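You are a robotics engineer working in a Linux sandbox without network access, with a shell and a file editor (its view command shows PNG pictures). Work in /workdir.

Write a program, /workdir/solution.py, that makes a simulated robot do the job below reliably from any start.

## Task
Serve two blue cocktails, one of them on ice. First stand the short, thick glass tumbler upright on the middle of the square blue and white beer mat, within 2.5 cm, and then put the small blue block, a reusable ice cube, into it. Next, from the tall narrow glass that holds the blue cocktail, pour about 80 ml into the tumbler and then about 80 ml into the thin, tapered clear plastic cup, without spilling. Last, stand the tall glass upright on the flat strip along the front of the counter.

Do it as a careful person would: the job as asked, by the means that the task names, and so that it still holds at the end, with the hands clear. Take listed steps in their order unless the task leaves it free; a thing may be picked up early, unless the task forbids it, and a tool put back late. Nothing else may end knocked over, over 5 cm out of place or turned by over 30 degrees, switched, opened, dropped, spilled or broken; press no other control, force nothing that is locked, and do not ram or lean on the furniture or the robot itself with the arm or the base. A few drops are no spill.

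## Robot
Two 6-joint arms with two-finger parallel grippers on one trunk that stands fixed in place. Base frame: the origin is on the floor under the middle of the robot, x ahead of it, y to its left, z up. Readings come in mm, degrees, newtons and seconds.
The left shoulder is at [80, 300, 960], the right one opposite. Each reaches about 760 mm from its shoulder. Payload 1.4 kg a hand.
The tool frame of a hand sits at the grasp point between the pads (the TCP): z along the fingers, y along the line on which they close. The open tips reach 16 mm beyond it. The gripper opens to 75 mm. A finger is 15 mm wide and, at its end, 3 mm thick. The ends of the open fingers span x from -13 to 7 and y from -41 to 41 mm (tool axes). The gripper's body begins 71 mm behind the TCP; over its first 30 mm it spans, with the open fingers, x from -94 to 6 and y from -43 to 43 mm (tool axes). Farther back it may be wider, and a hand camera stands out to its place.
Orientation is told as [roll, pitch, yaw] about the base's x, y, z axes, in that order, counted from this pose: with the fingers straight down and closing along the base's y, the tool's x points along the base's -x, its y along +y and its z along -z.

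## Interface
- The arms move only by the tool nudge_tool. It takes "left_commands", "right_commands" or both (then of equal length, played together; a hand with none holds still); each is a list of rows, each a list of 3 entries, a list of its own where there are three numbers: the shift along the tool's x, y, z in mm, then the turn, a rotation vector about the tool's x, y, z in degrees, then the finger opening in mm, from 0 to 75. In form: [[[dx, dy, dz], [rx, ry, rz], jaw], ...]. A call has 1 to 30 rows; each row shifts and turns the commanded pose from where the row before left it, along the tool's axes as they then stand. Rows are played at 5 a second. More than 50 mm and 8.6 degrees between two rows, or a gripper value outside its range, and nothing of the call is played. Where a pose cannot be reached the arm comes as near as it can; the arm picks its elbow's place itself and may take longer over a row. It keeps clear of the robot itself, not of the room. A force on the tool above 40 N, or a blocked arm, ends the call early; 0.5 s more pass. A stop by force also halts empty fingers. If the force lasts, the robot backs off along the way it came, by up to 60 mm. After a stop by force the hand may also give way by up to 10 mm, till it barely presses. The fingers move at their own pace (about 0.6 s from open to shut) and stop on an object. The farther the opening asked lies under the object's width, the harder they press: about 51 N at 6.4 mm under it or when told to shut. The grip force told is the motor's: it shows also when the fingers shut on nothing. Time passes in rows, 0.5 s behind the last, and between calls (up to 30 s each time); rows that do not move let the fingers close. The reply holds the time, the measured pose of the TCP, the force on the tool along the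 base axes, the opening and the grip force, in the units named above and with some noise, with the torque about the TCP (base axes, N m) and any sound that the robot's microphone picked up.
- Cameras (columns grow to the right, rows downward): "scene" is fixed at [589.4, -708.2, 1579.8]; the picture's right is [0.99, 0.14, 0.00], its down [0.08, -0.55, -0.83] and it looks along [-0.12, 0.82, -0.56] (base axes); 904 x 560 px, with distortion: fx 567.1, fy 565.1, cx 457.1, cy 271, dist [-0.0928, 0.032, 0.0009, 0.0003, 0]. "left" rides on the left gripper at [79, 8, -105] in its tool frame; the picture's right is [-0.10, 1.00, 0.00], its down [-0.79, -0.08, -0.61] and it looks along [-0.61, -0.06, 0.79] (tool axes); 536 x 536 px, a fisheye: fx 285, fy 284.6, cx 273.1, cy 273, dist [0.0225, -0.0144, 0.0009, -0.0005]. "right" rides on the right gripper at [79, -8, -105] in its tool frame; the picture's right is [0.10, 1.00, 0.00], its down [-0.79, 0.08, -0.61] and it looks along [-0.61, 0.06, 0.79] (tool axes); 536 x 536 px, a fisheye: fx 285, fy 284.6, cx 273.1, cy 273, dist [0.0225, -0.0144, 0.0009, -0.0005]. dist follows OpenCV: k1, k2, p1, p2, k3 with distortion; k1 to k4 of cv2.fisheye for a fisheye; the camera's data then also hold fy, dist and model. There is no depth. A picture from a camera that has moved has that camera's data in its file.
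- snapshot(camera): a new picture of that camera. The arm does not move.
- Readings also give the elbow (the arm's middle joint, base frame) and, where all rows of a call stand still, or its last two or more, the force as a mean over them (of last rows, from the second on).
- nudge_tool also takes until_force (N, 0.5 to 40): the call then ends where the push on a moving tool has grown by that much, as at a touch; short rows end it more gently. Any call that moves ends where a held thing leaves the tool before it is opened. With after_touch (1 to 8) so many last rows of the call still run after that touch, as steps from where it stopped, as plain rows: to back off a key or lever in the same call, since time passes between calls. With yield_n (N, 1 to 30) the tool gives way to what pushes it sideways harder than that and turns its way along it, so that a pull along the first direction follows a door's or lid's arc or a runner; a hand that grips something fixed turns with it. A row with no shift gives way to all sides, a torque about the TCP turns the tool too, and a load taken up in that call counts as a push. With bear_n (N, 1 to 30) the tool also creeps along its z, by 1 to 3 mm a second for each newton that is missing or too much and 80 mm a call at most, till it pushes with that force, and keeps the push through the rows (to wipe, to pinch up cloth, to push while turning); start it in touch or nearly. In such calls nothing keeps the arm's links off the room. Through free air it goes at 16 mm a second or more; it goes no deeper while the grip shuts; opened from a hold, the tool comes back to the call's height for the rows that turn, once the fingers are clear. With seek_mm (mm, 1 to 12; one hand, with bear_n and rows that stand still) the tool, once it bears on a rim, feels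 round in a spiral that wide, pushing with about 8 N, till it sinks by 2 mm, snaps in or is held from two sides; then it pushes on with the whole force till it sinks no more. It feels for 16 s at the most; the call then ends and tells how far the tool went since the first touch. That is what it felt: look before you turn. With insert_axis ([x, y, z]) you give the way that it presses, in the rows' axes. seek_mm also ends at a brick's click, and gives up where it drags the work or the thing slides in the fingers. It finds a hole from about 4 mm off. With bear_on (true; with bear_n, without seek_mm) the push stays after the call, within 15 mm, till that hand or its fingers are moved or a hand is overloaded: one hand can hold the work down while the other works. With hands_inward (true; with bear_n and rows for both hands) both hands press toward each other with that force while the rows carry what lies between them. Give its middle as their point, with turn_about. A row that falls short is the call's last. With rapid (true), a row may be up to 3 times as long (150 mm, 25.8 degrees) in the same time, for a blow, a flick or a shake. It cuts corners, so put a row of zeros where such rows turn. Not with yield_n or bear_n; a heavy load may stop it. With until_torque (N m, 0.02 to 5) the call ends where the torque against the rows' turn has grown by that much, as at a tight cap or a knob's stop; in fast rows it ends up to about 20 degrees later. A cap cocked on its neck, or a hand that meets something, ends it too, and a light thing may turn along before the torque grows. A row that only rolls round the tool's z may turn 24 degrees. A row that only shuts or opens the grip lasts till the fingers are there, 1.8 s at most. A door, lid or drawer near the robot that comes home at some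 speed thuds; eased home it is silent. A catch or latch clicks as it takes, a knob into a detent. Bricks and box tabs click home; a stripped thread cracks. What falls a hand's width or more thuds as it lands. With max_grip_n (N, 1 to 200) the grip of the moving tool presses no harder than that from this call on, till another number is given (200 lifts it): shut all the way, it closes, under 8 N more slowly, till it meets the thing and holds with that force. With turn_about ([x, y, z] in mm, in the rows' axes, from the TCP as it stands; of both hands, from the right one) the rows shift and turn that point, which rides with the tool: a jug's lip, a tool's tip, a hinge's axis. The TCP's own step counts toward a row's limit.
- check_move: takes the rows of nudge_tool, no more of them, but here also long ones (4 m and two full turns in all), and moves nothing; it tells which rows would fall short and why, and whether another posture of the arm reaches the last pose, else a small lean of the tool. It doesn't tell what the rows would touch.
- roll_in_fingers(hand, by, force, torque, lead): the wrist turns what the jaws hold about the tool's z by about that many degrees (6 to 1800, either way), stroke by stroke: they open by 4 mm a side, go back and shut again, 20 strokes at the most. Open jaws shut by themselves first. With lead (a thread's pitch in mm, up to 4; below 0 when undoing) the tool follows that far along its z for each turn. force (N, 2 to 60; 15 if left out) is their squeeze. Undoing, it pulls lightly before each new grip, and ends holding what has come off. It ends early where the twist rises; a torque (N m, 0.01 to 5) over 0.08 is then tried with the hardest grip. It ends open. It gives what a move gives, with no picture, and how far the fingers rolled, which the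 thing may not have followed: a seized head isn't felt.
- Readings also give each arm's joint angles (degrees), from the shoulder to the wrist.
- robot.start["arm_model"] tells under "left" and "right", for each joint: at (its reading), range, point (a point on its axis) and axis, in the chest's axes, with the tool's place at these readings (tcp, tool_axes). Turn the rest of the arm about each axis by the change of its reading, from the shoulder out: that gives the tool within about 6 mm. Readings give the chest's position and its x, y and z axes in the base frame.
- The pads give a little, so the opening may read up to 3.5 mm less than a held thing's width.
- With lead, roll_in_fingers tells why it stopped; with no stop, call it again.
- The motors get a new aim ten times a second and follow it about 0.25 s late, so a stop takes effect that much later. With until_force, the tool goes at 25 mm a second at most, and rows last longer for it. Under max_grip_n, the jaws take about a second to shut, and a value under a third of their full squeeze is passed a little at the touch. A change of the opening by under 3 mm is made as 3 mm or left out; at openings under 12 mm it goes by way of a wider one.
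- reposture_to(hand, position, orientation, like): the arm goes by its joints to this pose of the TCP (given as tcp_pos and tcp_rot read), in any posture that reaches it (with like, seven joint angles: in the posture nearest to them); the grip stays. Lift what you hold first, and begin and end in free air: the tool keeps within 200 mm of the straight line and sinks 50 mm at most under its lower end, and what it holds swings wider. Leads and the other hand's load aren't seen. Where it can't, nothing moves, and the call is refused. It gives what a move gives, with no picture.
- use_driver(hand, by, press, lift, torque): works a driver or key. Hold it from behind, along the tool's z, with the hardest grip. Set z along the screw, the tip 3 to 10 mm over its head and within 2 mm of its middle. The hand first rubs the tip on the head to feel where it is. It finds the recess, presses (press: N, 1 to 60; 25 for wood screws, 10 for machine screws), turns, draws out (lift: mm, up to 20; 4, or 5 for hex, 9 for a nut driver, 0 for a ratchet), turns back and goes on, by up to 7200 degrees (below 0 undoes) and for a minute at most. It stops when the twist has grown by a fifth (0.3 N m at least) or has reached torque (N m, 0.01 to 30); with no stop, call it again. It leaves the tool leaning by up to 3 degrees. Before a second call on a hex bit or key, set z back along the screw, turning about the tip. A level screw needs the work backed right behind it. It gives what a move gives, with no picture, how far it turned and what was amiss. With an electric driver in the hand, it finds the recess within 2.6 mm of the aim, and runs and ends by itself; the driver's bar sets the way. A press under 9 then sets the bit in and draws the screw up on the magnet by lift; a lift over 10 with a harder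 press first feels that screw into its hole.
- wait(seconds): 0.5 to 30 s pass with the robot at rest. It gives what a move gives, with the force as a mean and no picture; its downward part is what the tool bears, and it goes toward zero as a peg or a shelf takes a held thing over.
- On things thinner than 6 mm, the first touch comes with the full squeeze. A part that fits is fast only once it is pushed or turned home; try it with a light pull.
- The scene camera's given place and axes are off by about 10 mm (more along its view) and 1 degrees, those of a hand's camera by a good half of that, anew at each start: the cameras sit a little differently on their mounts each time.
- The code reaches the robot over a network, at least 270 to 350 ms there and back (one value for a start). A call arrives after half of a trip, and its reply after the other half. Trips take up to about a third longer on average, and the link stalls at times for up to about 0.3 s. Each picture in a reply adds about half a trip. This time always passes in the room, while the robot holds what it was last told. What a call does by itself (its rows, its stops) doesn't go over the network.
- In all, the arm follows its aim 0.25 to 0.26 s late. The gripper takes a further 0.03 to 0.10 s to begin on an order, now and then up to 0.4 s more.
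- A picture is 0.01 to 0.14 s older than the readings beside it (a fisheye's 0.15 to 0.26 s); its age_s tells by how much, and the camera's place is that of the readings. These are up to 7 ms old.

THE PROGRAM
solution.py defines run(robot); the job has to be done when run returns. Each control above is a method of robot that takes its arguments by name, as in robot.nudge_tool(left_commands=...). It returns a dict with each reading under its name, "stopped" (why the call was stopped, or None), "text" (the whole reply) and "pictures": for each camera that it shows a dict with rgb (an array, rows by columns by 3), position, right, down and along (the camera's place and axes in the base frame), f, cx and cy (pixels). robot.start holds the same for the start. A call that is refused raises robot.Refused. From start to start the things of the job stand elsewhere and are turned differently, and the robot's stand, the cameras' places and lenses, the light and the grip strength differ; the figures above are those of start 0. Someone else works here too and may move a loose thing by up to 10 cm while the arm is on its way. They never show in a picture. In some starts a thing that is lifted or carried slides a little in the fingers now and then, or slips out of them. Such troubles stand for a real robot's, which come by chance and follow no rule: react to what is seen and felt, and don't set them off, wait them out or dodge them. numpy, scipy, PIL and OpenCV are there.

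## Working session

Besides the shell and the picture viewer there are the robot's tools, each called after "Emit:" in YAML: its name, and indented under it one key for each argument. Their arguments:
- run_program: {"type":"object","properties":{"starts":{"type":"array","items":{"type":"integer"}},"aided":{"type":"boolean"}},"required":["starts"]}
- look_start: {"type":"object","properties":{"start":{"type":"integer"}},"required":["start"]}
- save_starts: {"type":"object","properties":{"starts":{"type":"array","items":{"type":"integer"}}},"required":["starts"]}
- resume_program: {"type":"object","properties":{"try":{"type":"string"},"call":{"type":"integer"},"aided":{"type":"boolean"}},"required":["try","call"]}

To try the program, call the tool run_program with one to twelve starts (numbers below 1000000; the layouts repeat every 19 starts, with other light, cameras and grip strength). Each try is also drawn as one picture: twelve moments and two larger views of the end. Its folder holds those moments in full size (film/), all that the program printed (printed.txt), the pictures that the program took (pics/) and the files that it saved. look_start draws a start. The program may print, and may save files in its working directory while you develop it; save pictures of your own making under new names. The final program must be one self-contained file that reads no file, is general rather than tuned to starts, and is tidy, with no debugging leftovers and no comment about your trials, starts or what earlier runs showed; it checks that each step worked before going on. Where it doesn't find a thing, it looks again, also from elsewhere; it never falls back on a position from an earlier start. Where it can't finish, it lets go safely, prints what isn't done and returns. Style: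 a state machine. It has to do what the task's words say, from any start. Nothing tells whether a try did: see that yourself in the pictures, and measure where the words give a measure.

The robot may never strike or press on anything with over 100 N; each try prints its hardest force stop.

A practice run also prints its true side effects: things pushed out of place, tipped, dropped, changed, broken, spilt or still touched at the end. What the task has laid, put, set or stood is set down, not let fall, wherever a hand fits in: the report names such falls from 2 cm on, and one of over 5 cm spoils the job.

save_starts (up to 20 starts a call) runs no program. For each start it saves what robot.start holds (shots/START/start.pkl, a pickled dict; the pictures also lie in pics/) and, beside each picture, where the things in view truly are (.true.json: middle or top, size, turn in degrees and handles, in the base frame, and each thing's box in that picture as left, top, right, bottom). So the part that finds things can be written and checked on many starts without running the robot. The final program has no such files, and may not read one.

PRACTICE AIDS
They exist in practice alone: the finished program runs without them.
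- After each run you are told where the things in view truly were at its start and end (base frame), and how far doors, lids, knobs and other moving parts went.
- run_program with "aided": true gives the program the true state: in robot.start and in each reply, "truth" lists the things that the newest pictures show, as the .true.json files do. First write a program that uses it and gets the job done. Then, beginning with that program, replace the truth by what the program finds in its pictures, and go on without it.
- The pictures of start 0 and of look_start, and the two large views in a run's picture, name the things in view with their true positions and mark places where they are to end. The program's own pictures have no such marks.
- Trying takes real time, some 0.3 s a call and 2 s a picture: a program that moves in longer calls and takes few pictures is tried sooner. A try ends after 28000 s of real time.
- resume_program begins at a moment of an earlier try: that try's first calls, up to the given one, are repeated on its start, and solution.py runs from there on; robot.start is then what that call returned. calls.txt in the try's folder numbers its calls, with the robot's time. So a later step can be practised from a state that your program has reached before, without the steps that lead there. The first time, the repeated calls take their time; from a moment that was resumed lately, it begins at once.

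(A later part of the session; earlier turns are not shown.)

```bash
cd /workdir/dev; cat > noway.py <<'E'
"""noway.py FROM TO: planning setbacks in dry runs with map noise, up to the pours"""
import fuzz,sys,os,numpy as np,pickle
os.environ['N']='1'; mod0=fuzz.module; HITS=[]
def module2():
    m=mod0(); route=m.Planner.route; m.RANDOM=np.random.default_rng(SEED)
    def route2(p,h,goal,*a):
        try: return route(p,h,goal,*a)
        except m.Setback:
            e=[float(h.ease(*q,h.load)) for q in (h.aim,goal)]; c=[float(p.clearance(h,q[0][None],q[1][None],h.opening,h.load)[0]) for q in (h.aim,goal)]
            HITS.append((SEED%19,SEED,h.name,h.load and h.load.name,h.load and h.load.pitch,h.aim[0].round(),goal[0].round(),[round(float(m.bearing(q[1][:,1])-90)) for q in (h.aim,goal)],np.round(e,1),np.round(c))); raise
    m.Planner.route=route2; m.Job.take_glass=lambda j:None
    return m
fuzz.module=module2
import io,contextlib
lay=[int(a) for a in sys.argv[3:]] or range(19); n=0
for SEED in range(int(sys.argv[1]),int(sys.argv[2])):
    if SEED%19 not in lay: continue
    with contextlib.redirect_stdout(io.StringIO()): fuzz.dry(SEED%19,SEED,0.)
    n+=1
    for h in HITS: print(*h,flush=True)
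    HITS.clear()
print(n,'runs')
E
(timeout 280 python3 -u noway.py 0 570 0 > /tmp/nw0.txt 2>&1 &) ; timeout 280 python3 -u noway.py 0 133 > /tmp/nw1.txt 2>&1; sleep 1; cat /tmp/nw0.txt; echo; cat /tmp/nw1.txt
```

```text
0 19 left tumbler 48.0 [ 505.  238. 1016.] [ 567.  -18. 1017.] [21, -52] [56.6 10.5] [31. 19.]
0 209 left tumbler 48.0 [ 499.  236. 1016.] [ 558.  -38. 1005.] [20, -55] [56.6 13.2] [31. 20.]
30 runs

0 19 left tumbler 48.0 [ 505.  238. 1016.] [ 567.  -18. 1017.] [21, -52] [56.6 10.5] [31. 19.]
9 47 left tumbler 51.0 [ 597.   16. 1020.] [ 510. -102. 1020.] [-50, -52] [11. 22.] [26. 24.]
9 85 left tumbler 48.0 [ 496.   87. 1016.] [ 548.  -67. 1009.] [14, -50] [46.   8.7] [28. 20.]
9 85 left tumbler 48.0 [ 573.    7. 1020.] [ 490.  -93. 1020.] [-49, -46] [16.  27.2] [17. 16.]
9 85 left tumbler 48.0 [ 576.   -1. 1020.] [ 490.  -90. 1020.] [-49, -46] [10.1 27.9] [20. 13.]
133 runs
```

```bash
cd /workdir; python3 - <<'E'
def sub(f,a,b):
    s=open(f).read(); assert s.count(a)==1,(f,a,s.count(a)); open(f,'w').write(s.replace(a,b))
P='src/h_plan.py'
sub(P,'''            shares = np.stack([np.zeros(n), draw(0, 0.4, n), draw(0.6, 1, n), np.ones(n)], 1)
''','''            stray = np.clip(draw(-0.2, 3, n), 0, 1)   # at 0, a try goes straight up, across and down
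            shares = np.stack([np.zeros(n), stray * draw(0, 0.4, n), 1 - stray * draw(0, 0.4, n), np.ones(n)], 1)
''')
sub(P,'''            corners[:, 1:3] += boldness * (lifts * UP + draw(-140, 120, (n, 2, 1)) * outward
                                           + draw(-50, 50, (n, 2, 1)) * np.cross(UP, outward))
            shares[:, 1:3] += boldness * draw(-0.4, 0.4, (n, 2))
''','''            aside = draw(-140, 120, (n, 2, 1)) * outward + draw(-50, 50, (n, 2, 1)) * np.cross(UP, outward)
            corners[:, 1:3] += boldness * (lifts * UP + stray[:, None, None] * aside)
            shares[:, 1:3] += boldness * stray[:, None] * draw(-0.4, 0.4, (n, 2))
''')
E
cd dev; (timeout 400 python3 -u noway.py 0 760 0 9 17 > /tmp/nw0.txt 2>&1 &) ; timeout 400 python3 -u noway.py 0 152 > /tmp/nw1.txt 2>&1; sleep 1; cat /tmp/nw0.txt; echo; cat /tmp/nw1.txt
```

```text
9 47 left tumbler 51.0 [ 594.   33. 1020.] [ 510. -102. 1020.] [-40, -52] [24.7 22. ] [24. 24.]
9 47 left tumbler 51.0 [ 589.   31. 1020.] [ 513. -100. 1020.] [-54, -51] [16.2 21.3] [23. 21.]
9 47 left tumbler 51.0 [ 596.   18. 1020.] [ 513. -101. 1020.] [-39, -51] [19.8 20.7] [22. 22.]
9 123 left tumbler 51.0 [ 596.    1. 1020.] [ 510.  -94. 1020.] [-46, -45] [10.2 27.1] [26. 18.]
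9 275 left tumbler 51.0 [ 597.   18. 1017.] [ 519.  -98. 1017.] [-46, -51] [16.8 20.3] [20. 24.]
9 275 left tumbler 51.0 [ 599.   14. 1010.] [ 517.  -97. 1017.] [-42, -51] [19.3 21.9] [20. 23.]
9 275 left tumbler 51.0 [ 604.    4. 1015.] [ 516.  -94. 1017.] [-38, -51] [12.5 23.4] [20. 20.]
9 370 left tumbler 51.0 [ 601.  -12. 1003.] [ 519.  -89. 1019.] [-37, -51] [13.8 23.3] [16. 19.]
9 446 left tumbler 51.0 [ 600.   14. 1017.] [ 511. -100. 1017.] [-36, -38] [19.2 25.3] [23. 18.]
0 532 left tumbler 48.0 [ 491.  235. 1016.] [ 554.  -40. 1023.] [21, -47] [56.6 11.8] [25. 24.]
9 579 left tumbler 48.0 [ 583.   18. 1019.] [ 496.  -94. 1019.] [-47, -53] [13.8 23.1] [24. 22.]
9 579 left tumbler 48.0 [ 582.   13. 1019.] [ 496.  -95. 1019.] [-49, -53] [11.7 22.9] [22. 23.]
9 636 left tumbler 48.0 [ 509.   85. 1016.] [ 543.  -66. 1017.] [15, -48] [44.3  9.2] [31. 16.]
9 636 left tumbler 48.0 [ 580.    9. 1017.] [ 495.  -93. 1017.] [-40, -52] [18.1 24.4] [22. 21.]
17 663 right cube 17.0 [ 445. -140. 1016.] [ 422. -232. 1061.] [-21, 11] [9.7 3.8] [25. 17.]
9 674 left tumbler 48.0 [ 507.   88. 1016.] [ 526.  -77. 1017.] [14, -55] [45.1 12.2] [31. 16.]
9 674 left tumbler 48.0 [ 575.   -5. 1017.] [ 495.  -97. 1017.] [-53, -52] [ 7.7 23.2] [19. 23.]
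9 674 left tumbler 48.0 [ 583.   -7. 1017.] [ 494.  -94. 1017.] [-30, -52] [12.5 25.1] [18. 20.]

9 47 left tumbler 51.0 [ 594.   33. 1020.] [ 510. -102. 1020.] [-40, -52] [24.7 22. ] [24. 24.]
9 47 left tumbler 51.0 [ 589.   31. 1020.] [ 513. -100. 1020.] [-54, -51] [16.2 21.3] [23. 21.]
9 47 left tumbler 51.0 [ 596.   18. 1020.] [ 513. -101. 1020.] [-39, -51] [19.8 20.7] [22. 22.]
9 123 left tumbler 51.0 [ 596.    1. 1020.] [ 510.  -94. 1020.] [-46, -45] [10.2 27.1] [26. 18.]
152 runs
```

```bash
cd /workdir/dev; cat > noway2.py <<'E'
import fuzz,sys,os,numpy as np
os.environ['N']='1'; mod0=fuzz.module; np.set_printoptions(precision=0,suppress=True,linewidth=200)
def module2():
    m=mod0(); route=m.Planner.route; m.RANDOM=np.random.default_rng(SEED)
    def route2(p,h,goal,*a):
        try: return route(p,h,goal,*a)
        except m.Setback:
            print(h.aim[0],goal[0],{k:v[:2] for k,v in p.world.places.items()},file=sys.stderr)
            for up in (0,20,40,60,80,100,130):
                P,A=m.blend([m.raised(h.aim,up),m.raised(goal,up)],np.array([0,1.]),np.linspace(0,1,7))
                print(up,h.ease(P,A,h.load),p.clearance(h,P,A,h.opening,h.load),file=sys.stderr)
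            os._exit(0)
    m.Planner.route=route2; m.Job.take_glass=lambda j:None
    return m
fuzz.module=module2
SEED=int(sys.argv[1]); fuzz.dry(SEED%19,SEED,0.)
E
for s in 47 532 663; do python3 noway2.py $s; done
```

```text
[ 594.   33. 1020.] [ 510. -102. 1020.] {'mat': array([545., -75.]), 'cube': array([533.,  23.]), 'glass': array([ 608., -231.]), 'cup': array([ 718., -257.])}
0 [25. 26. 27. 27. 26. 24. 22.] [ 24.   4. -12. -13. -12.   2.  24.]
20 [17. 18. 19. 19. 18. 16. 13.] [25.  8.  7.  7.  7.  7. 25.]
40 [ 5.  7.  8.  8.  7.  4. -2.] [36. 27. 27. 27. 27. 27. 36.]
60 [-13. -13. -13. -13. -13. -13. -13.] [53. 47. 47. 47. 47. 47. 53.]
80 [-13. -13. -13. -13. -13. -13. -13.] [71. 67. 67. 67. 67. 67. 71.]
100 [-13. -13. -13. -13. -13. -13. -13.] [90. 87. 87. 87. 87. 87. 90.]
130 [-13. -13. -13. -13. -13. -13. -13.] [119. 117. 117. 117. 117. 111.  92.]
[ 491.  235. 1016.] [ 554.  -40. 1023.] {'mat': array([512., -84.]), 'cube': array([525.,  64.]), 'glass': array([ 594., -193.]), 'cup': array([ 696., -211.])}
0 [57. 59. 60. 57. 48. 35. 12.] [ 25.  26.  27.  -3. -15. -14.  24.]
20 [52. 54. 56. 52. 43. 28. -5.] [45. 46. 43.  3.  5.  6. 25.]
40 [ 47.  50.  51.  47.  37.  20. -13.] [65. 66. 48. 23. 25. 26. 36.]
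60 [ 43.  45.  46.  41.  29.   9. -13.] [85. 86. 60. 43. 45. 46. 53.]
80 [ 38.  40.  41.  33.  20. -13. -13.] [105. 106.  75.  63.  65.  66.  71.]
100 [ 33.  35.  34.  25.   7. -13. -13.] [125. 121.  93.  83.  85.  86.  90.]
130 [ 24.  25.  19.   3. -13. -13. -13.] [155. 143. 120. 113. 115. 116. 100.]
[ 445. -140. 1016.] [ 422. -232. 1061.] {'mat': array([ 425., -234.]), 'glass': array([ 509., -379.]), 'cup': array([ 687., -357.]), 'tumbler': array([ 426., -232.])}
0 [10. 10. 10.  9.  8.  6.  4.] [25. 10. -5. -6.  1.  9. 17.]
20 [ 4.  4.  4.  3.  2. -0. -3.] [25. 10.  6. 14. 21. 29. 37.]
40 [ -4.  -3.  -3.  -4.  -6.  -8. -11.] [29. 23. 26. 34. 41. 49. 57.]
60 [-19. -15. -14. -16. -19. -23. -24.] [42. 41. 46. 54. 61. 69. 77.]
80 [-20. -21. -21. -22. -23. -24. -25.] [59. 60. 66. 74. 81. 89. 97.]
100 [-22. -22. -23. -23. -24. -25. -27.] [ 77.  80.  86.  94. 101. 109. 117.]
130 [-24. -24. -24. -25. -26. -27. -28.] [105. 109. 116. 124. 131. 139. 138.]
```

```bash
cd /workdir; cp /tmp/src_028/h_plan.py src/h_plan.py; python3 - <<'E'
def sub(f,a,b):
    s=open(f).read(); assert s.count(a)==1,(f,a,s.count(a)); open(f,'w').write(s.replace(a,b))
P='src/h_plan.py'
sub(P,'''        if hand.load:   # half of the tries neither raise nor lower it
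            positions[::2, 2] = near[0][2]
''','''        if hand.load:   # half of the tries keep it low, if the straight ways there and on are free
            low, ends = positions[::2] * [1, 1, 0] + near[0][2] * UP, np.array([[hand.aim[0]], [near[0]]])
            legs = ends + np.linspace(0.2, 1, 5)[:, None, None, None] * (low - ends)
            free = self.clearance(hand, legs, axes[::2] + 0 * legs[..., None], hand.opening, hand.load).min((0, 1)) > 18
            positions[::2][free] = low[free]
''')
E
awk 'length>120' src/*.py; cd dev; (timeout 500 python3 -u noway.py 0 760 0 9 17 > /tmp/nw0.txt 2>&1 &) ; timeout 300 python3 -u noway.py 0 114 > /tmp/nw1.txt 2>&1; timeout 150 python3 carry.py 0 | cut -c1-48 > /tmp/c0.txt; cat /tmp/nw0.txt; echo; cat /tmp/nw1.txt /tmp/c0.txt
```

```text
9 66 left tumbler 54.0 [ 596.   28. 1007.] [ 513.  -89. 1015.] [-60, -58] [19.4 32. ] [24. 20.]
9 85 left tumbler 48.0 [ 496.   87. 1016.] [ 548.  -67. 1009.] [14, -50] [46.   8.7] [28. 20.]
0 209 left tumbler 48.0 [ 499.  236. 1016.] [ 558.  -38. 1005.] [20, -55] [56.6 13.2] [31. 20.]
9 370 left tumbler 51.0 [ 601.  -12. 1003.] [ 519.  -89. 1019.] [-37, -51] [13.8 23.3] [16. 19.]
0 494 left tumbler 51.0 [ 522.  235. 1016.] [ 570.  -59. 1011.] [21, -37] [59.7 13.5] [29. 23.]
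0 494 left tumbler 51.0 [ 522.  235. 1016.] [ 561.  -61. 1005.] [21, -26] [59.7 18.6] [29. 18.]
17 663 right cube 17.0 [ 440. -141. 1006.] [ 420. -229. 1060.] [-15, 11] [11.5  4.8] [21. 18.]

9 66 left tumbler 54.0 [ 596.   28. 1007.] [ 513.  -89. 1015.] [-60, -58] [19.4 32. ] [24. 20.]
9 85 left tumbler 48.0 [ 496.   87. 1016.] [ 548.  -67. 1009.] [14, -50] [46.   8.7] [28. 20.]
114 runs
 0 | t 13.8s high  3.0s max  75 minx  98 | c  9.
 1 | t 10.4s high  0.6s max  58 minx 141 | c  9.
 2 | t 10.6s high  0.6s max  54 minx 133 | c 10.
 3 | t  9.2s high  0.4s max  52 minx 144 | c 10.
 4 | t 11.2s high  0.6s max  58 minx  53 | c 10.
 5 | t 12.4s high  5.6s max  82 minx  42 | c 10.
 6 | t 11.0s high  0.4s max  52 minx 190 | c 10.
 7 | t 10.8s high  0.0s max  45 minx  88 | c 10.
 8 | t 10.0s high  0.0s max  47 minx 117 | c 10.
 9 | t 13.8s high  3.4s max  75 minx 108 | c 10.
10 | t 10.6s high  0.4s max  50 minx 105 | c 11.
11 | t 10.2s high  0.4s max  53 minx  85 | c  9.
12 | t 11.4s high  0.0s max  42 minx  68 | c  9.
13 | t 10.0s high  0.4s max  53 minx  56 | c 10.
14 | t  9.6s high  0.4s max  51 minx 108 | c 10.
15 | t  9.4s high  0.4s max  53 minx 184 | c  9.
16 | t 11.4s high  4.2s max  97 minx  57 | c 10.
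17 | t 11.8s high  3.4s max  75 minx  30 | c 13.
18 | t  9.4s high  0.4s max  52 minx  95 | c 10.
{'tumbler': array([10.9,  1.3,  0. ]), 'cube': a
```

```bash
cd /workdir; python3 - <<'E'
def sub(f,a,b):
    s=open(f).read(); assert s.count(a)==1,(f,a,s.count(a)); open(f,'w').write(s.replace(a,b))
P='src/h_plan.py'
sub(P,'''hazards / 40 + np.minimum(hazards, 40) / 8
''','''hazards / 40 - 5 * ((positions[:, 2] == near[0][2]) & (hazards < 20))
''')
E
awk 'length>120' src/*.py; cd dev; (timeout 500 python3 -u noway.py 0 760 0 9 17 > /tmp/nw0.txt 2>&1 &) ; timeout 150 python3 carry.py 0 | cut -c1-36,110-160 > /tmp/c0.txt; N=1 P=0.3 timeout 300 python3 -u fuzz.py 0 57; cat /tmp/nw0.txt /tmp/c0.txt
```

```text
2 40 note: aside 1 ['lower_cube'] steps 34 shifts 0
18 56 note: aside 1 ['lower_cube'] steps 33 shifts 0
0 209 left tumbler 48.0 [ 499.  236. 1016.] [ 558.  -38. 1005.] [20, -55] [56.6 13.2] [31. 20.]
17 663 right cube 17.0 [ 440. -141. 1006.] [ 420. -229. 1060.] [-15, 11] [11.5  4.8] [21. 18.]
9 750 left tumbler 51.0 [ 602.    9. 1009.] [ 518.  -88. 1021.] [-51, -51] [ 8.4 23.3] [20. 15.]
120 runs
 0 | t 11.6s high  4.0s max  75 minxinx  35 t 229  setbacks 0
 1 | t 10.4s high  0.6s max  58 minxinx  62 t 224  setbacks 0
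 2 | t 10.6s high  0.6s max  54 minxinx  51 t 247  setbacks 0
 3 | t  9.2s high  0.4s max  52 minxinx  84 t 215  setbacks 0
 4 | t 11.2s high  0.6s max  58 minxinx  29 t 227  setbacks 0
 5 | t 12.4s high  5.6s max  82 minxinx  -8 t 219  setbacks 0
 6 | t 11.0s high  0.4s max  52 minxinx  56 t 232  setbacks 0
 7 | t 10.8s high  0.0s max  45 minxinx  14 t 231  setbacks 0
 8 | t 10.0s high  0.0s max  47 minxinx  25 t 232  setbacks 0
 9 | t 12.6s high  5.2s max  77 minxinx  29 t 230  setbacks 0
10 | t 10.6s high  0.4s max  50 minxinx -37 t 229  setbacks 0
11 | t 10.2s high  0.4s max  53 minxinx  92 t 219  setbacks 0
12 | t 11.8s high  0.0s max  42 minxinx  30 t 230  setbacks 0
13 | t 10.0s high  0.4s max  53 minxinx -34 t 223  setbacks 0
14 | t  9.6s high  0.4s max  51 minxinx  32 t 229  setbacks 0
15 | t  9.4s high  0.4s max  53 minxinx  26 t 259  setbacks 0
16 | t 11.4s high  4.2s max  97 minxinx -18 t 233  setbacks 0
17 | t 11.2s high  4.0s max  76 minxinx -15 t 218  setbacks 0
18 | t  9.4s high  0.4s max  52 minxinx  53 t 212  setbacks 0
{'tumbler': array([10.7,  1.5,  0.1]
```

```bash
cd /workdir; python3 - <<'E'
import pickle,json,numpy as np
d=pickle.load(open('shots/15/start.pkl','rb'))
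am=json.dumps(d['arm_model'],default=lambda x:np.asarray(x).tolist())
open('dev/e10.py','w').write('''

ARM = %s


def run(robot):
    start = dict(robot.start); pics = {}
    for c in ('left', 'right', 'scene'): pics.update(robot.snapshot(camera=c)['pictures'])
    start['pictures'] = pics; start.setdefault('arm_model', ARM)
    class P:
        def __getattr__(s, n): return getattr(robot, n)
    p = P(); p.start = start
    job = instrument(p); crew = job.crew; hand = crew.hand = crew.hands[0]; w = job.world
    try:
        hand.offsets = np.array([-0.3, 0.2, 0.1, -0.2, -0.7, -3.7, -0.9, 0.4, 0.2])
        hand.mount = hand.mount[0] + np.array([-1.83, 2.49, 6.02]), hand.mount[1]
        for n, q in dict(tumbler=(600, 12, 0, 0), mat=(597, 12, 0, 4), cube=(476, 92, 0, -26), cup=(700, -305, 0, 0)).items(): w.put(n, np.array(q, float), 5.0)
        w.confirmed = set(SHAPES); w.strip = np.array([602, 597, 476, 459.])
        ax = attitude(0, 75.); foot = (-88 * UP) @ ax
        hand.load = Load('glass', foot, ax.T, 75., 61.1, foot); hand.centre = hand.load.centre(); hand.opening = 0.0; hand.weight = crew.weights['glass']
        crew.origin = np.array([459, -1, 900.]); crew.hands[1].calibrate()
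        hand.stay()
        crew.stand_at([np.array([533, -180, 900.])])
        crew.glance(); say('TRUE', REC.truth['tall glass'])
        crew.park(); hand.calibrate()
        job.prepare = job.choose
        job.run()
    except Exception:
        traceback.print_exc(); say(traceback.format_exc())
    finally:
        finish_log()
''' % am.replace('null','None').replace('true','True').replace('false','False'))
E
dev/mk.sh e10
```

```text
(no output)
```

Emit:
resume_program:
  try: "028_start11016"
  call: 65
  aided: true

```text
start 11016: the program ran to its end; ended at 513 s after 156 calls; force stops 0; side effects: none; picture: runs/032_start11016/film.png
truly, at the start (base frame, mm): tumbler middle [602.0, 187.0, 946.0], turned 28.0 degrees; beer mat middle [597.0, 12.0, 901.0], turned -176.0 degrees; small block middle [476.0, 92.0, 922.0], turned -26.0 degrees; tall glass middle [459.0, -1.0, 975.0], turned 139.0 degrees; plastic cup middle [700.0, -305.0, 933.0], turned -90.0 degrees; counter front strip top [510.0, 100.0, 900.0], turned -90.0 degrees; fifth lane key middle [403.0, -305.0, 775.0], slid to -0.0 (shut 0.0, open 5.0); third lane key middle [403.0, 186.0, 775.0], slid to -0.0 (shut 0.0, open 5.0); second lane key middle [403.0, 421.0, 775.0], slid to -0.0 (shut 0.0, open 5.0); fourth lane key middle [403.0, -57.0, 775.0], slid to -0.0 (shut 0.0, open 5.0); sixth lane key middle [403.0, -548.0, 775.0], slid to -0.0 (shut 0.0, open 5.0); first lane key middle [403.0, 662.0, 775.0], slid to -0.0 (shut 0.0, open 5.0); fifth cup carrier middle [701.0, -305.0, 886.0], slid to 334.8 (shut 0.0, open 335.0)
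truly, at the end (base frame, mm): tumbler middle [600.0, 13.0, 948.0], turned -10.0 degrees; beer mat middle [597.0, 12.0, 901.0], turned -176.0 degrees; small block middle [601.0, 13.0, 936.0], turned -29.0 degrees; tall glass middle [535.0, -238.0, 975.0], turned 140.0 degrees; plastic cup middle [702.0, -307.0, 933.0], turned -82.0 degrees; counter front strip top [510.0, 100.0, 900.0], turned -90.0 degrees; fifth lane key middle [403.0, -305.0, 775.0], slid to -0.0 (shut 0.0, open 5.0); second lane key middle [403.0, 421.0, 775.0], slid to -0.0 (shut 0.0, open 5.0); sixth lane key middle [403.0, -548.0, 775.0], slid to -0.0 (shut 0.0, open 5.0); third lane key middle [403.0, 186.0, 775.0], slid to -0.0 (shut 0.0, open 5.0); fifth cup carrier middle [701.0, -305.0, 886.0], slid to 334.8 (shut 0.0, open 335.0); fourth lane key middle [403.0, -57.0, 775.0], slid to -0.0 (shut 0.0, open 5.0)
truly, parts that move: fifth lane key slides from 0 (shut) to 5 (open) mm: -0 at the start, -0 to -0 on the way, -0 at the end; third lane key slides from 0 (shut) to 5 (open) mm: -0 at the start, -0 to -0 on the way, -0 at the end; second lane key slides from 0 (shut) to 5 (open) mm: -0 at the start, -0 to -0 on the way, -0 at the end; fourth lane key slides from 0 (shut) to 5 (open) mm: -0 at the start, -0 to -0 on the way, -0 at the end; sixth lane key slides from 0 (shut) to 5 (open) mm: -0 at the start, -0 to -0 on the way, -0 at the end; first lane key slides from 0 (shut) to 5 (open) mm: -0 at the start, -0 to -0 on the way, -0 at the end; fifth cup carrier slides from 0 (shut) to 335 (open) mm: 334.8 at the start, 334.8 to 334.8 on the way, 334.8 at the end; fourth cup carrier slides from 0 (shut) to 319 (open) mm: 0 at the start, 0 to 0 on the way, 0 at the end
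Poured into the tumbler: 88 ml
Poured into the cup: 80 ml
```

```bash
cd /workdir; cat src/*.py > solution.py; dev/notes.sh "." runs/032_start11016 | sed -n 1,14p; dev/notes.sh "GAUGE|TIP|seat glass|level|SETBACK|STOP" runs/032_start11016 | cut -c1-130; cd dev; python3 calls.py 032_start11016 1 9 "tall glass" 2>&1 | cut -c1-200
```

```text
### runs/032_start11016
#1 t140 mount right True [3.4 -3.6 -7.2]
#2 t143 -- stand_at
#4 t146 located 0.27 shift [0.7 0. 0. ] grip 88.7 lean [0. -0. 0.]
#4 t146 located 0.32 shift [1.8 -0.2 -0.1] grip 89.6 lean [0.4 -2. 0. ]
#4 t146 located 0.37 shift [-9.4 -0.3 0. ] grip 100.7 lean [0.3 -3. 0. ]
#4 t146 located 0.22 shift [-14.2 -0. 21.4] grip 126.2 lean [0.1 9.4 -0. ]
#4 t146 seat glass 0.37 shift [11.9 -0.3 5.7] slid 13.2 lean [0.3 -3. 0. ]
#5 t151 -- let_go
#7 t157 grip 75.0 -> 74.9 err [0.5 0.6 -0.7] [0.7 0.1 -0.4]
#9 t160 miss scene mat least 0.55 [('0.26', array([598., 10.]))]
#9 t160 miss scene mat least 0.72 [('0.40', array([597., 45.]))]
#9 t160 saw scene cube score 0.94 z 2.2 tilt [0. 0.] d 931 map-true [-0.2 1.9]
#9 t160 miss scene glass least 0.55 [('0.21', array([554., -234.]))]
### runs/032_start11016
#4 t146 seat glass 0.37 shift [11.9 -0.3 5.7] slid 13.2 lean [0.3 -3. 0. ]
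#50 t239 seat glass 0.92 shift [-0.9 -0.2 -0.3] slid 1.0 lean [0.1 -0. 0. ]
#55 t253 seat glass 0.96 shift [-0.3 -1.1 -2.4] slid 3.2 lean [0.9 -0.6 0. ]
#55 t253 level (194.58, 0.72) bounds (120, 320) expected None
#57 t258 seat glass 0.96 shift [0.1 -0.1 -0.3] slid 3.5 lean [0.9 -0.7 0. ]
#57 t258 level (193.92, 0.69) bounds (120, 320) expected None
#57 t258 GAUGE V 194.3 {'tumbler': 0.0, 'cup': 0.0} lag 1.90
#61 t268 seat glass 0.83 shift [0.7 0. 0.2] slid 3.1 lean [0.9 -0.6 0. ]
#64 t282 TIP had 71.94 plan -68.0 29.81
#65 t282 seat glass 0.93 shift [3.1 1.1 5.1] slid 3.5 lean [0.1 3. -0. ]
#65 t282 level (137.01, 0.78) bounds ((104.90), (206.25)) expected 139.90
#65 t282 GAUGE V 137.0 {'tumbler': (57.23), 'cup': 0.0} lag 1.90
#69 t293 seat glass 0.95 shift [-0.3 0.1 -0. ] slid 3.3 lean [0.1 3.1 -0. ]
#69 t293 level (135.10, 0.82) bounds ((117.01), (157.01)) expected 137.01
#69 t293 GAUGE V 135.1 {'tumbler': (59.14), 'cup': 0.0} lag 1.90
#72 t300 seat glass 0.80 shift [0.8 -0. 0.3] slid 4.1 lean [0.1 3.1 -0. ]
#75 t314 TIP had 75.09 plan -68.0 29.76
#76 t314 seat glass 0.80 shift [-1.7 0.2 8.5] slid 11.2 lean [0. 8.8 -0. ]
#76 t314 level (106.66, 0.96) bounds ((75.22), (147.10)) expected 110.22
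#76 t314 GAUGE V 106.7 {'tumbler': (87.59), 'cup': 0.0} lag 1.90
#80 t326 seat glass 0.81 shift [0.2 0. -0.1] slid 11.2 lean [-0. 8.6 0. ]
#80 t326 level (104.77, 0.81) bounds ((86.66), (126.66)) expected 106.66
#80 t326 GAUGE V 104.8 {'tumbler': (87.59), 'cup': 0.0} lag 1.90
#84 t337 seat glass 0.69 shift [-1.8 0. 4.7] slid 15.7 lean [0. 12.2 -0. ]
#87 t353 TIP had 81.68 plan 68.0 -0.44
#88 t353 seat glass 0.79 shift [-0.3 0.1 0.3] slid 16.0 lean [0. 12.4 -0. ]
#88 t353 level (58.34, 0.69) bounds ((16.84), (116.77)) expected 51.84
#88 t353 GAUGE V 58.3 {'tumbler': (87.59), 'cup': (46.43)} lag 2.38
#92 t364 seat glass 0.82 shift [-0.1 0. 0.3] slid 16.3 lean [0.1 12.4 -0. ]
#92 t364 level (58.34, 0.68) bounds ((38.34), (78.34)) expected 58.34
#92 t364 GAUGE V 58.3 {'tumbler': (87.59), 'cup': (46.43)} lag 2.38
#96 t374 seat glass 0.62 shift [-1.5 0.2 3.8] slid 20.1 lean [-0. 15.4 0. ]
#99 t389 TIP had 85.56 plan 68.0 9.51
#100 t389 seat glass 0.78 shift [-2.1 0.1 6.1] slid 22.5 lean [0.2 16. -0. ]
#100 t389 level (32.84, 0.53) bounds ((-8.46), (70.34)) expected 26.53
#100 t389 GAUGE V 32.8 {'tumbler': (87.59), 'cup': (71.93)} lag 2.38
#104 t399 seat glass 0.80 shift [-0.2 0.1 -0.3] slid 22.2 lean [0.2 15.9 -0. ]
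#104 t399 level (40.70, 0.47) bounds ((12.84), (52.84)) expected 32.84
#104 t399 GAUGE V 40.7 {'tumbler': (87.59), 'cup': (64.07)} lag 2.38
#107 t405 seat glass 0.81 shift [0.1 0.2 0. ] slid 22.3 lean [0.2 15.8 -0. ]
#128 t447 seat glass 0.88 shift [-0.4 -1.5 -3.6] slid 3.9 lean [1.1 -0.4 0. ]
#133 t461 seat glass 0.92 shift [1.3 1.7 1.1] slid 2.7 lean [-0.4 1.2 0. ]
#133 t461 level (35.26, 0.90) bounds ((20.70), (60.70)) expected 40.70
#133 t461 GAUGE V 35.3 {'tumbler': (87.59), 'cup': (69.51)} lag 2.38
#137 t471 seat glass 0.67 shift [-0.2 -0.2 -0.3] slid 2.9 lean [-0.3 1.1 0. ]
#140 t486 TIP had 85.83 plan -68.0 -0.51
#141 t486 seat glass 0.91 shift [2.3 0.5 1.1] slid 3.4 lean [-0.8 3.5 0. ]
#141 t486 level (24.42, 0.74) bounds ((-10.20), (47.26)) expected 24.79
#141 t486 GAUGE V 24.4 {'tumbler': (87.59), 'cup': (80.35)} lag 2.38
#144 t491 seat glass 0.87 shift [0.2 -0.1 -0. ] slid 3.6 lean [-0.7 3.4 0. ]
1 snap right [('tall', [521.0, -162.0, 977.0])]
Traceback (most recent call last):
  File "/workdir/dev/calls.py", line 6, in <module>
    c=list(r['kw'])[0][:-9] if r['call']=='nudge_tool' else c; H=r['hands'][c]; p=np.array(r[c+'_tcp_pos'])
                                                            ^
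NameError: name 'c' is not defined
```

```bash
cd /workdir; cat src/*.py > solution.py; python3 -m py_compile solution.py && echo ok; awk 'length>120' solution.py | wc -l; grep -nE "instrument|pickle|open\(" solution.py; cp solution.py /tmp/sol_033.py; rm -rf /tmp/src_033; cp -r src /tmp/src_033; diff /tmp/sol_027.py solution.py
```

```text
ok
0
1137a1138,1142
>         if hand.load:   # half of the tries keep it low, if the straight ways there and on are free
>             low, ends = positions[::2] * [1, 1, 0] + near[0][2] * UP, np.array([[hand.aim[0]], [near[0]]])
>             legs = ends + np.linspace(0.2, 1, 5)[:, None, None, None] * (low - ends)
>             free = self.clearance(hand, legs, axes[::2] + 0 * legs[..., None], hand.opening, hand.load).min((0, 1)) > 18
>             positions[::2][free] = low[free]
1151c1156
<             costs += way / 100 + hazards / 40
---
>             costs += way / 100 + hazards / 40 - 5 * ((positions[:, 2] == near[0][2]) & (hazards < 20))
1513c1518
<     def find_seat(self, view, least=0.53, **options):
---
>     def find_seat(self, view, **options):
1518c1523,1524
<         if score > least:
---
>         shows = score > (0.62 if load.name == "glass" else 0.53)
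>         if shows:
1520c1526
<         return score > least
---
>         return shows
1599c1605,1606
<         self.find_seat(hand.look())
---
>         if not self.find_seat(hand.look()) and hand.load.name == "glass":   # its foot may have slid out of sight
>             return self.let_go(self.feel_down((at_height(pose[0], COUNTER + GLASS_GRIP), pose[1])))
1902c1909
<         crew, hand, readings = self.crew, self.crew.hand, []
---
>         crew, hand, readings, load = self.crew, self.crew.hand, [], self.crew.hand.load
1915a1923,1924
>         if hand.load is load:   # its seat never showed, so it is taken to hang as low as it can
>             hand.load = load._replace(foot=load.seat - (GLASS.height - GLASS_GRIP - 8) * load.axes[:, 2])
1947c1956
<             crew.find_seat(hand.look(), 0.62, sideways=0.25)   # tipped, its inner wall can pass for the outer one
---
>             crew.find_seat(hand.look(), sideways=0.25)   # tipped, its inner wall can pass for the outer one
```

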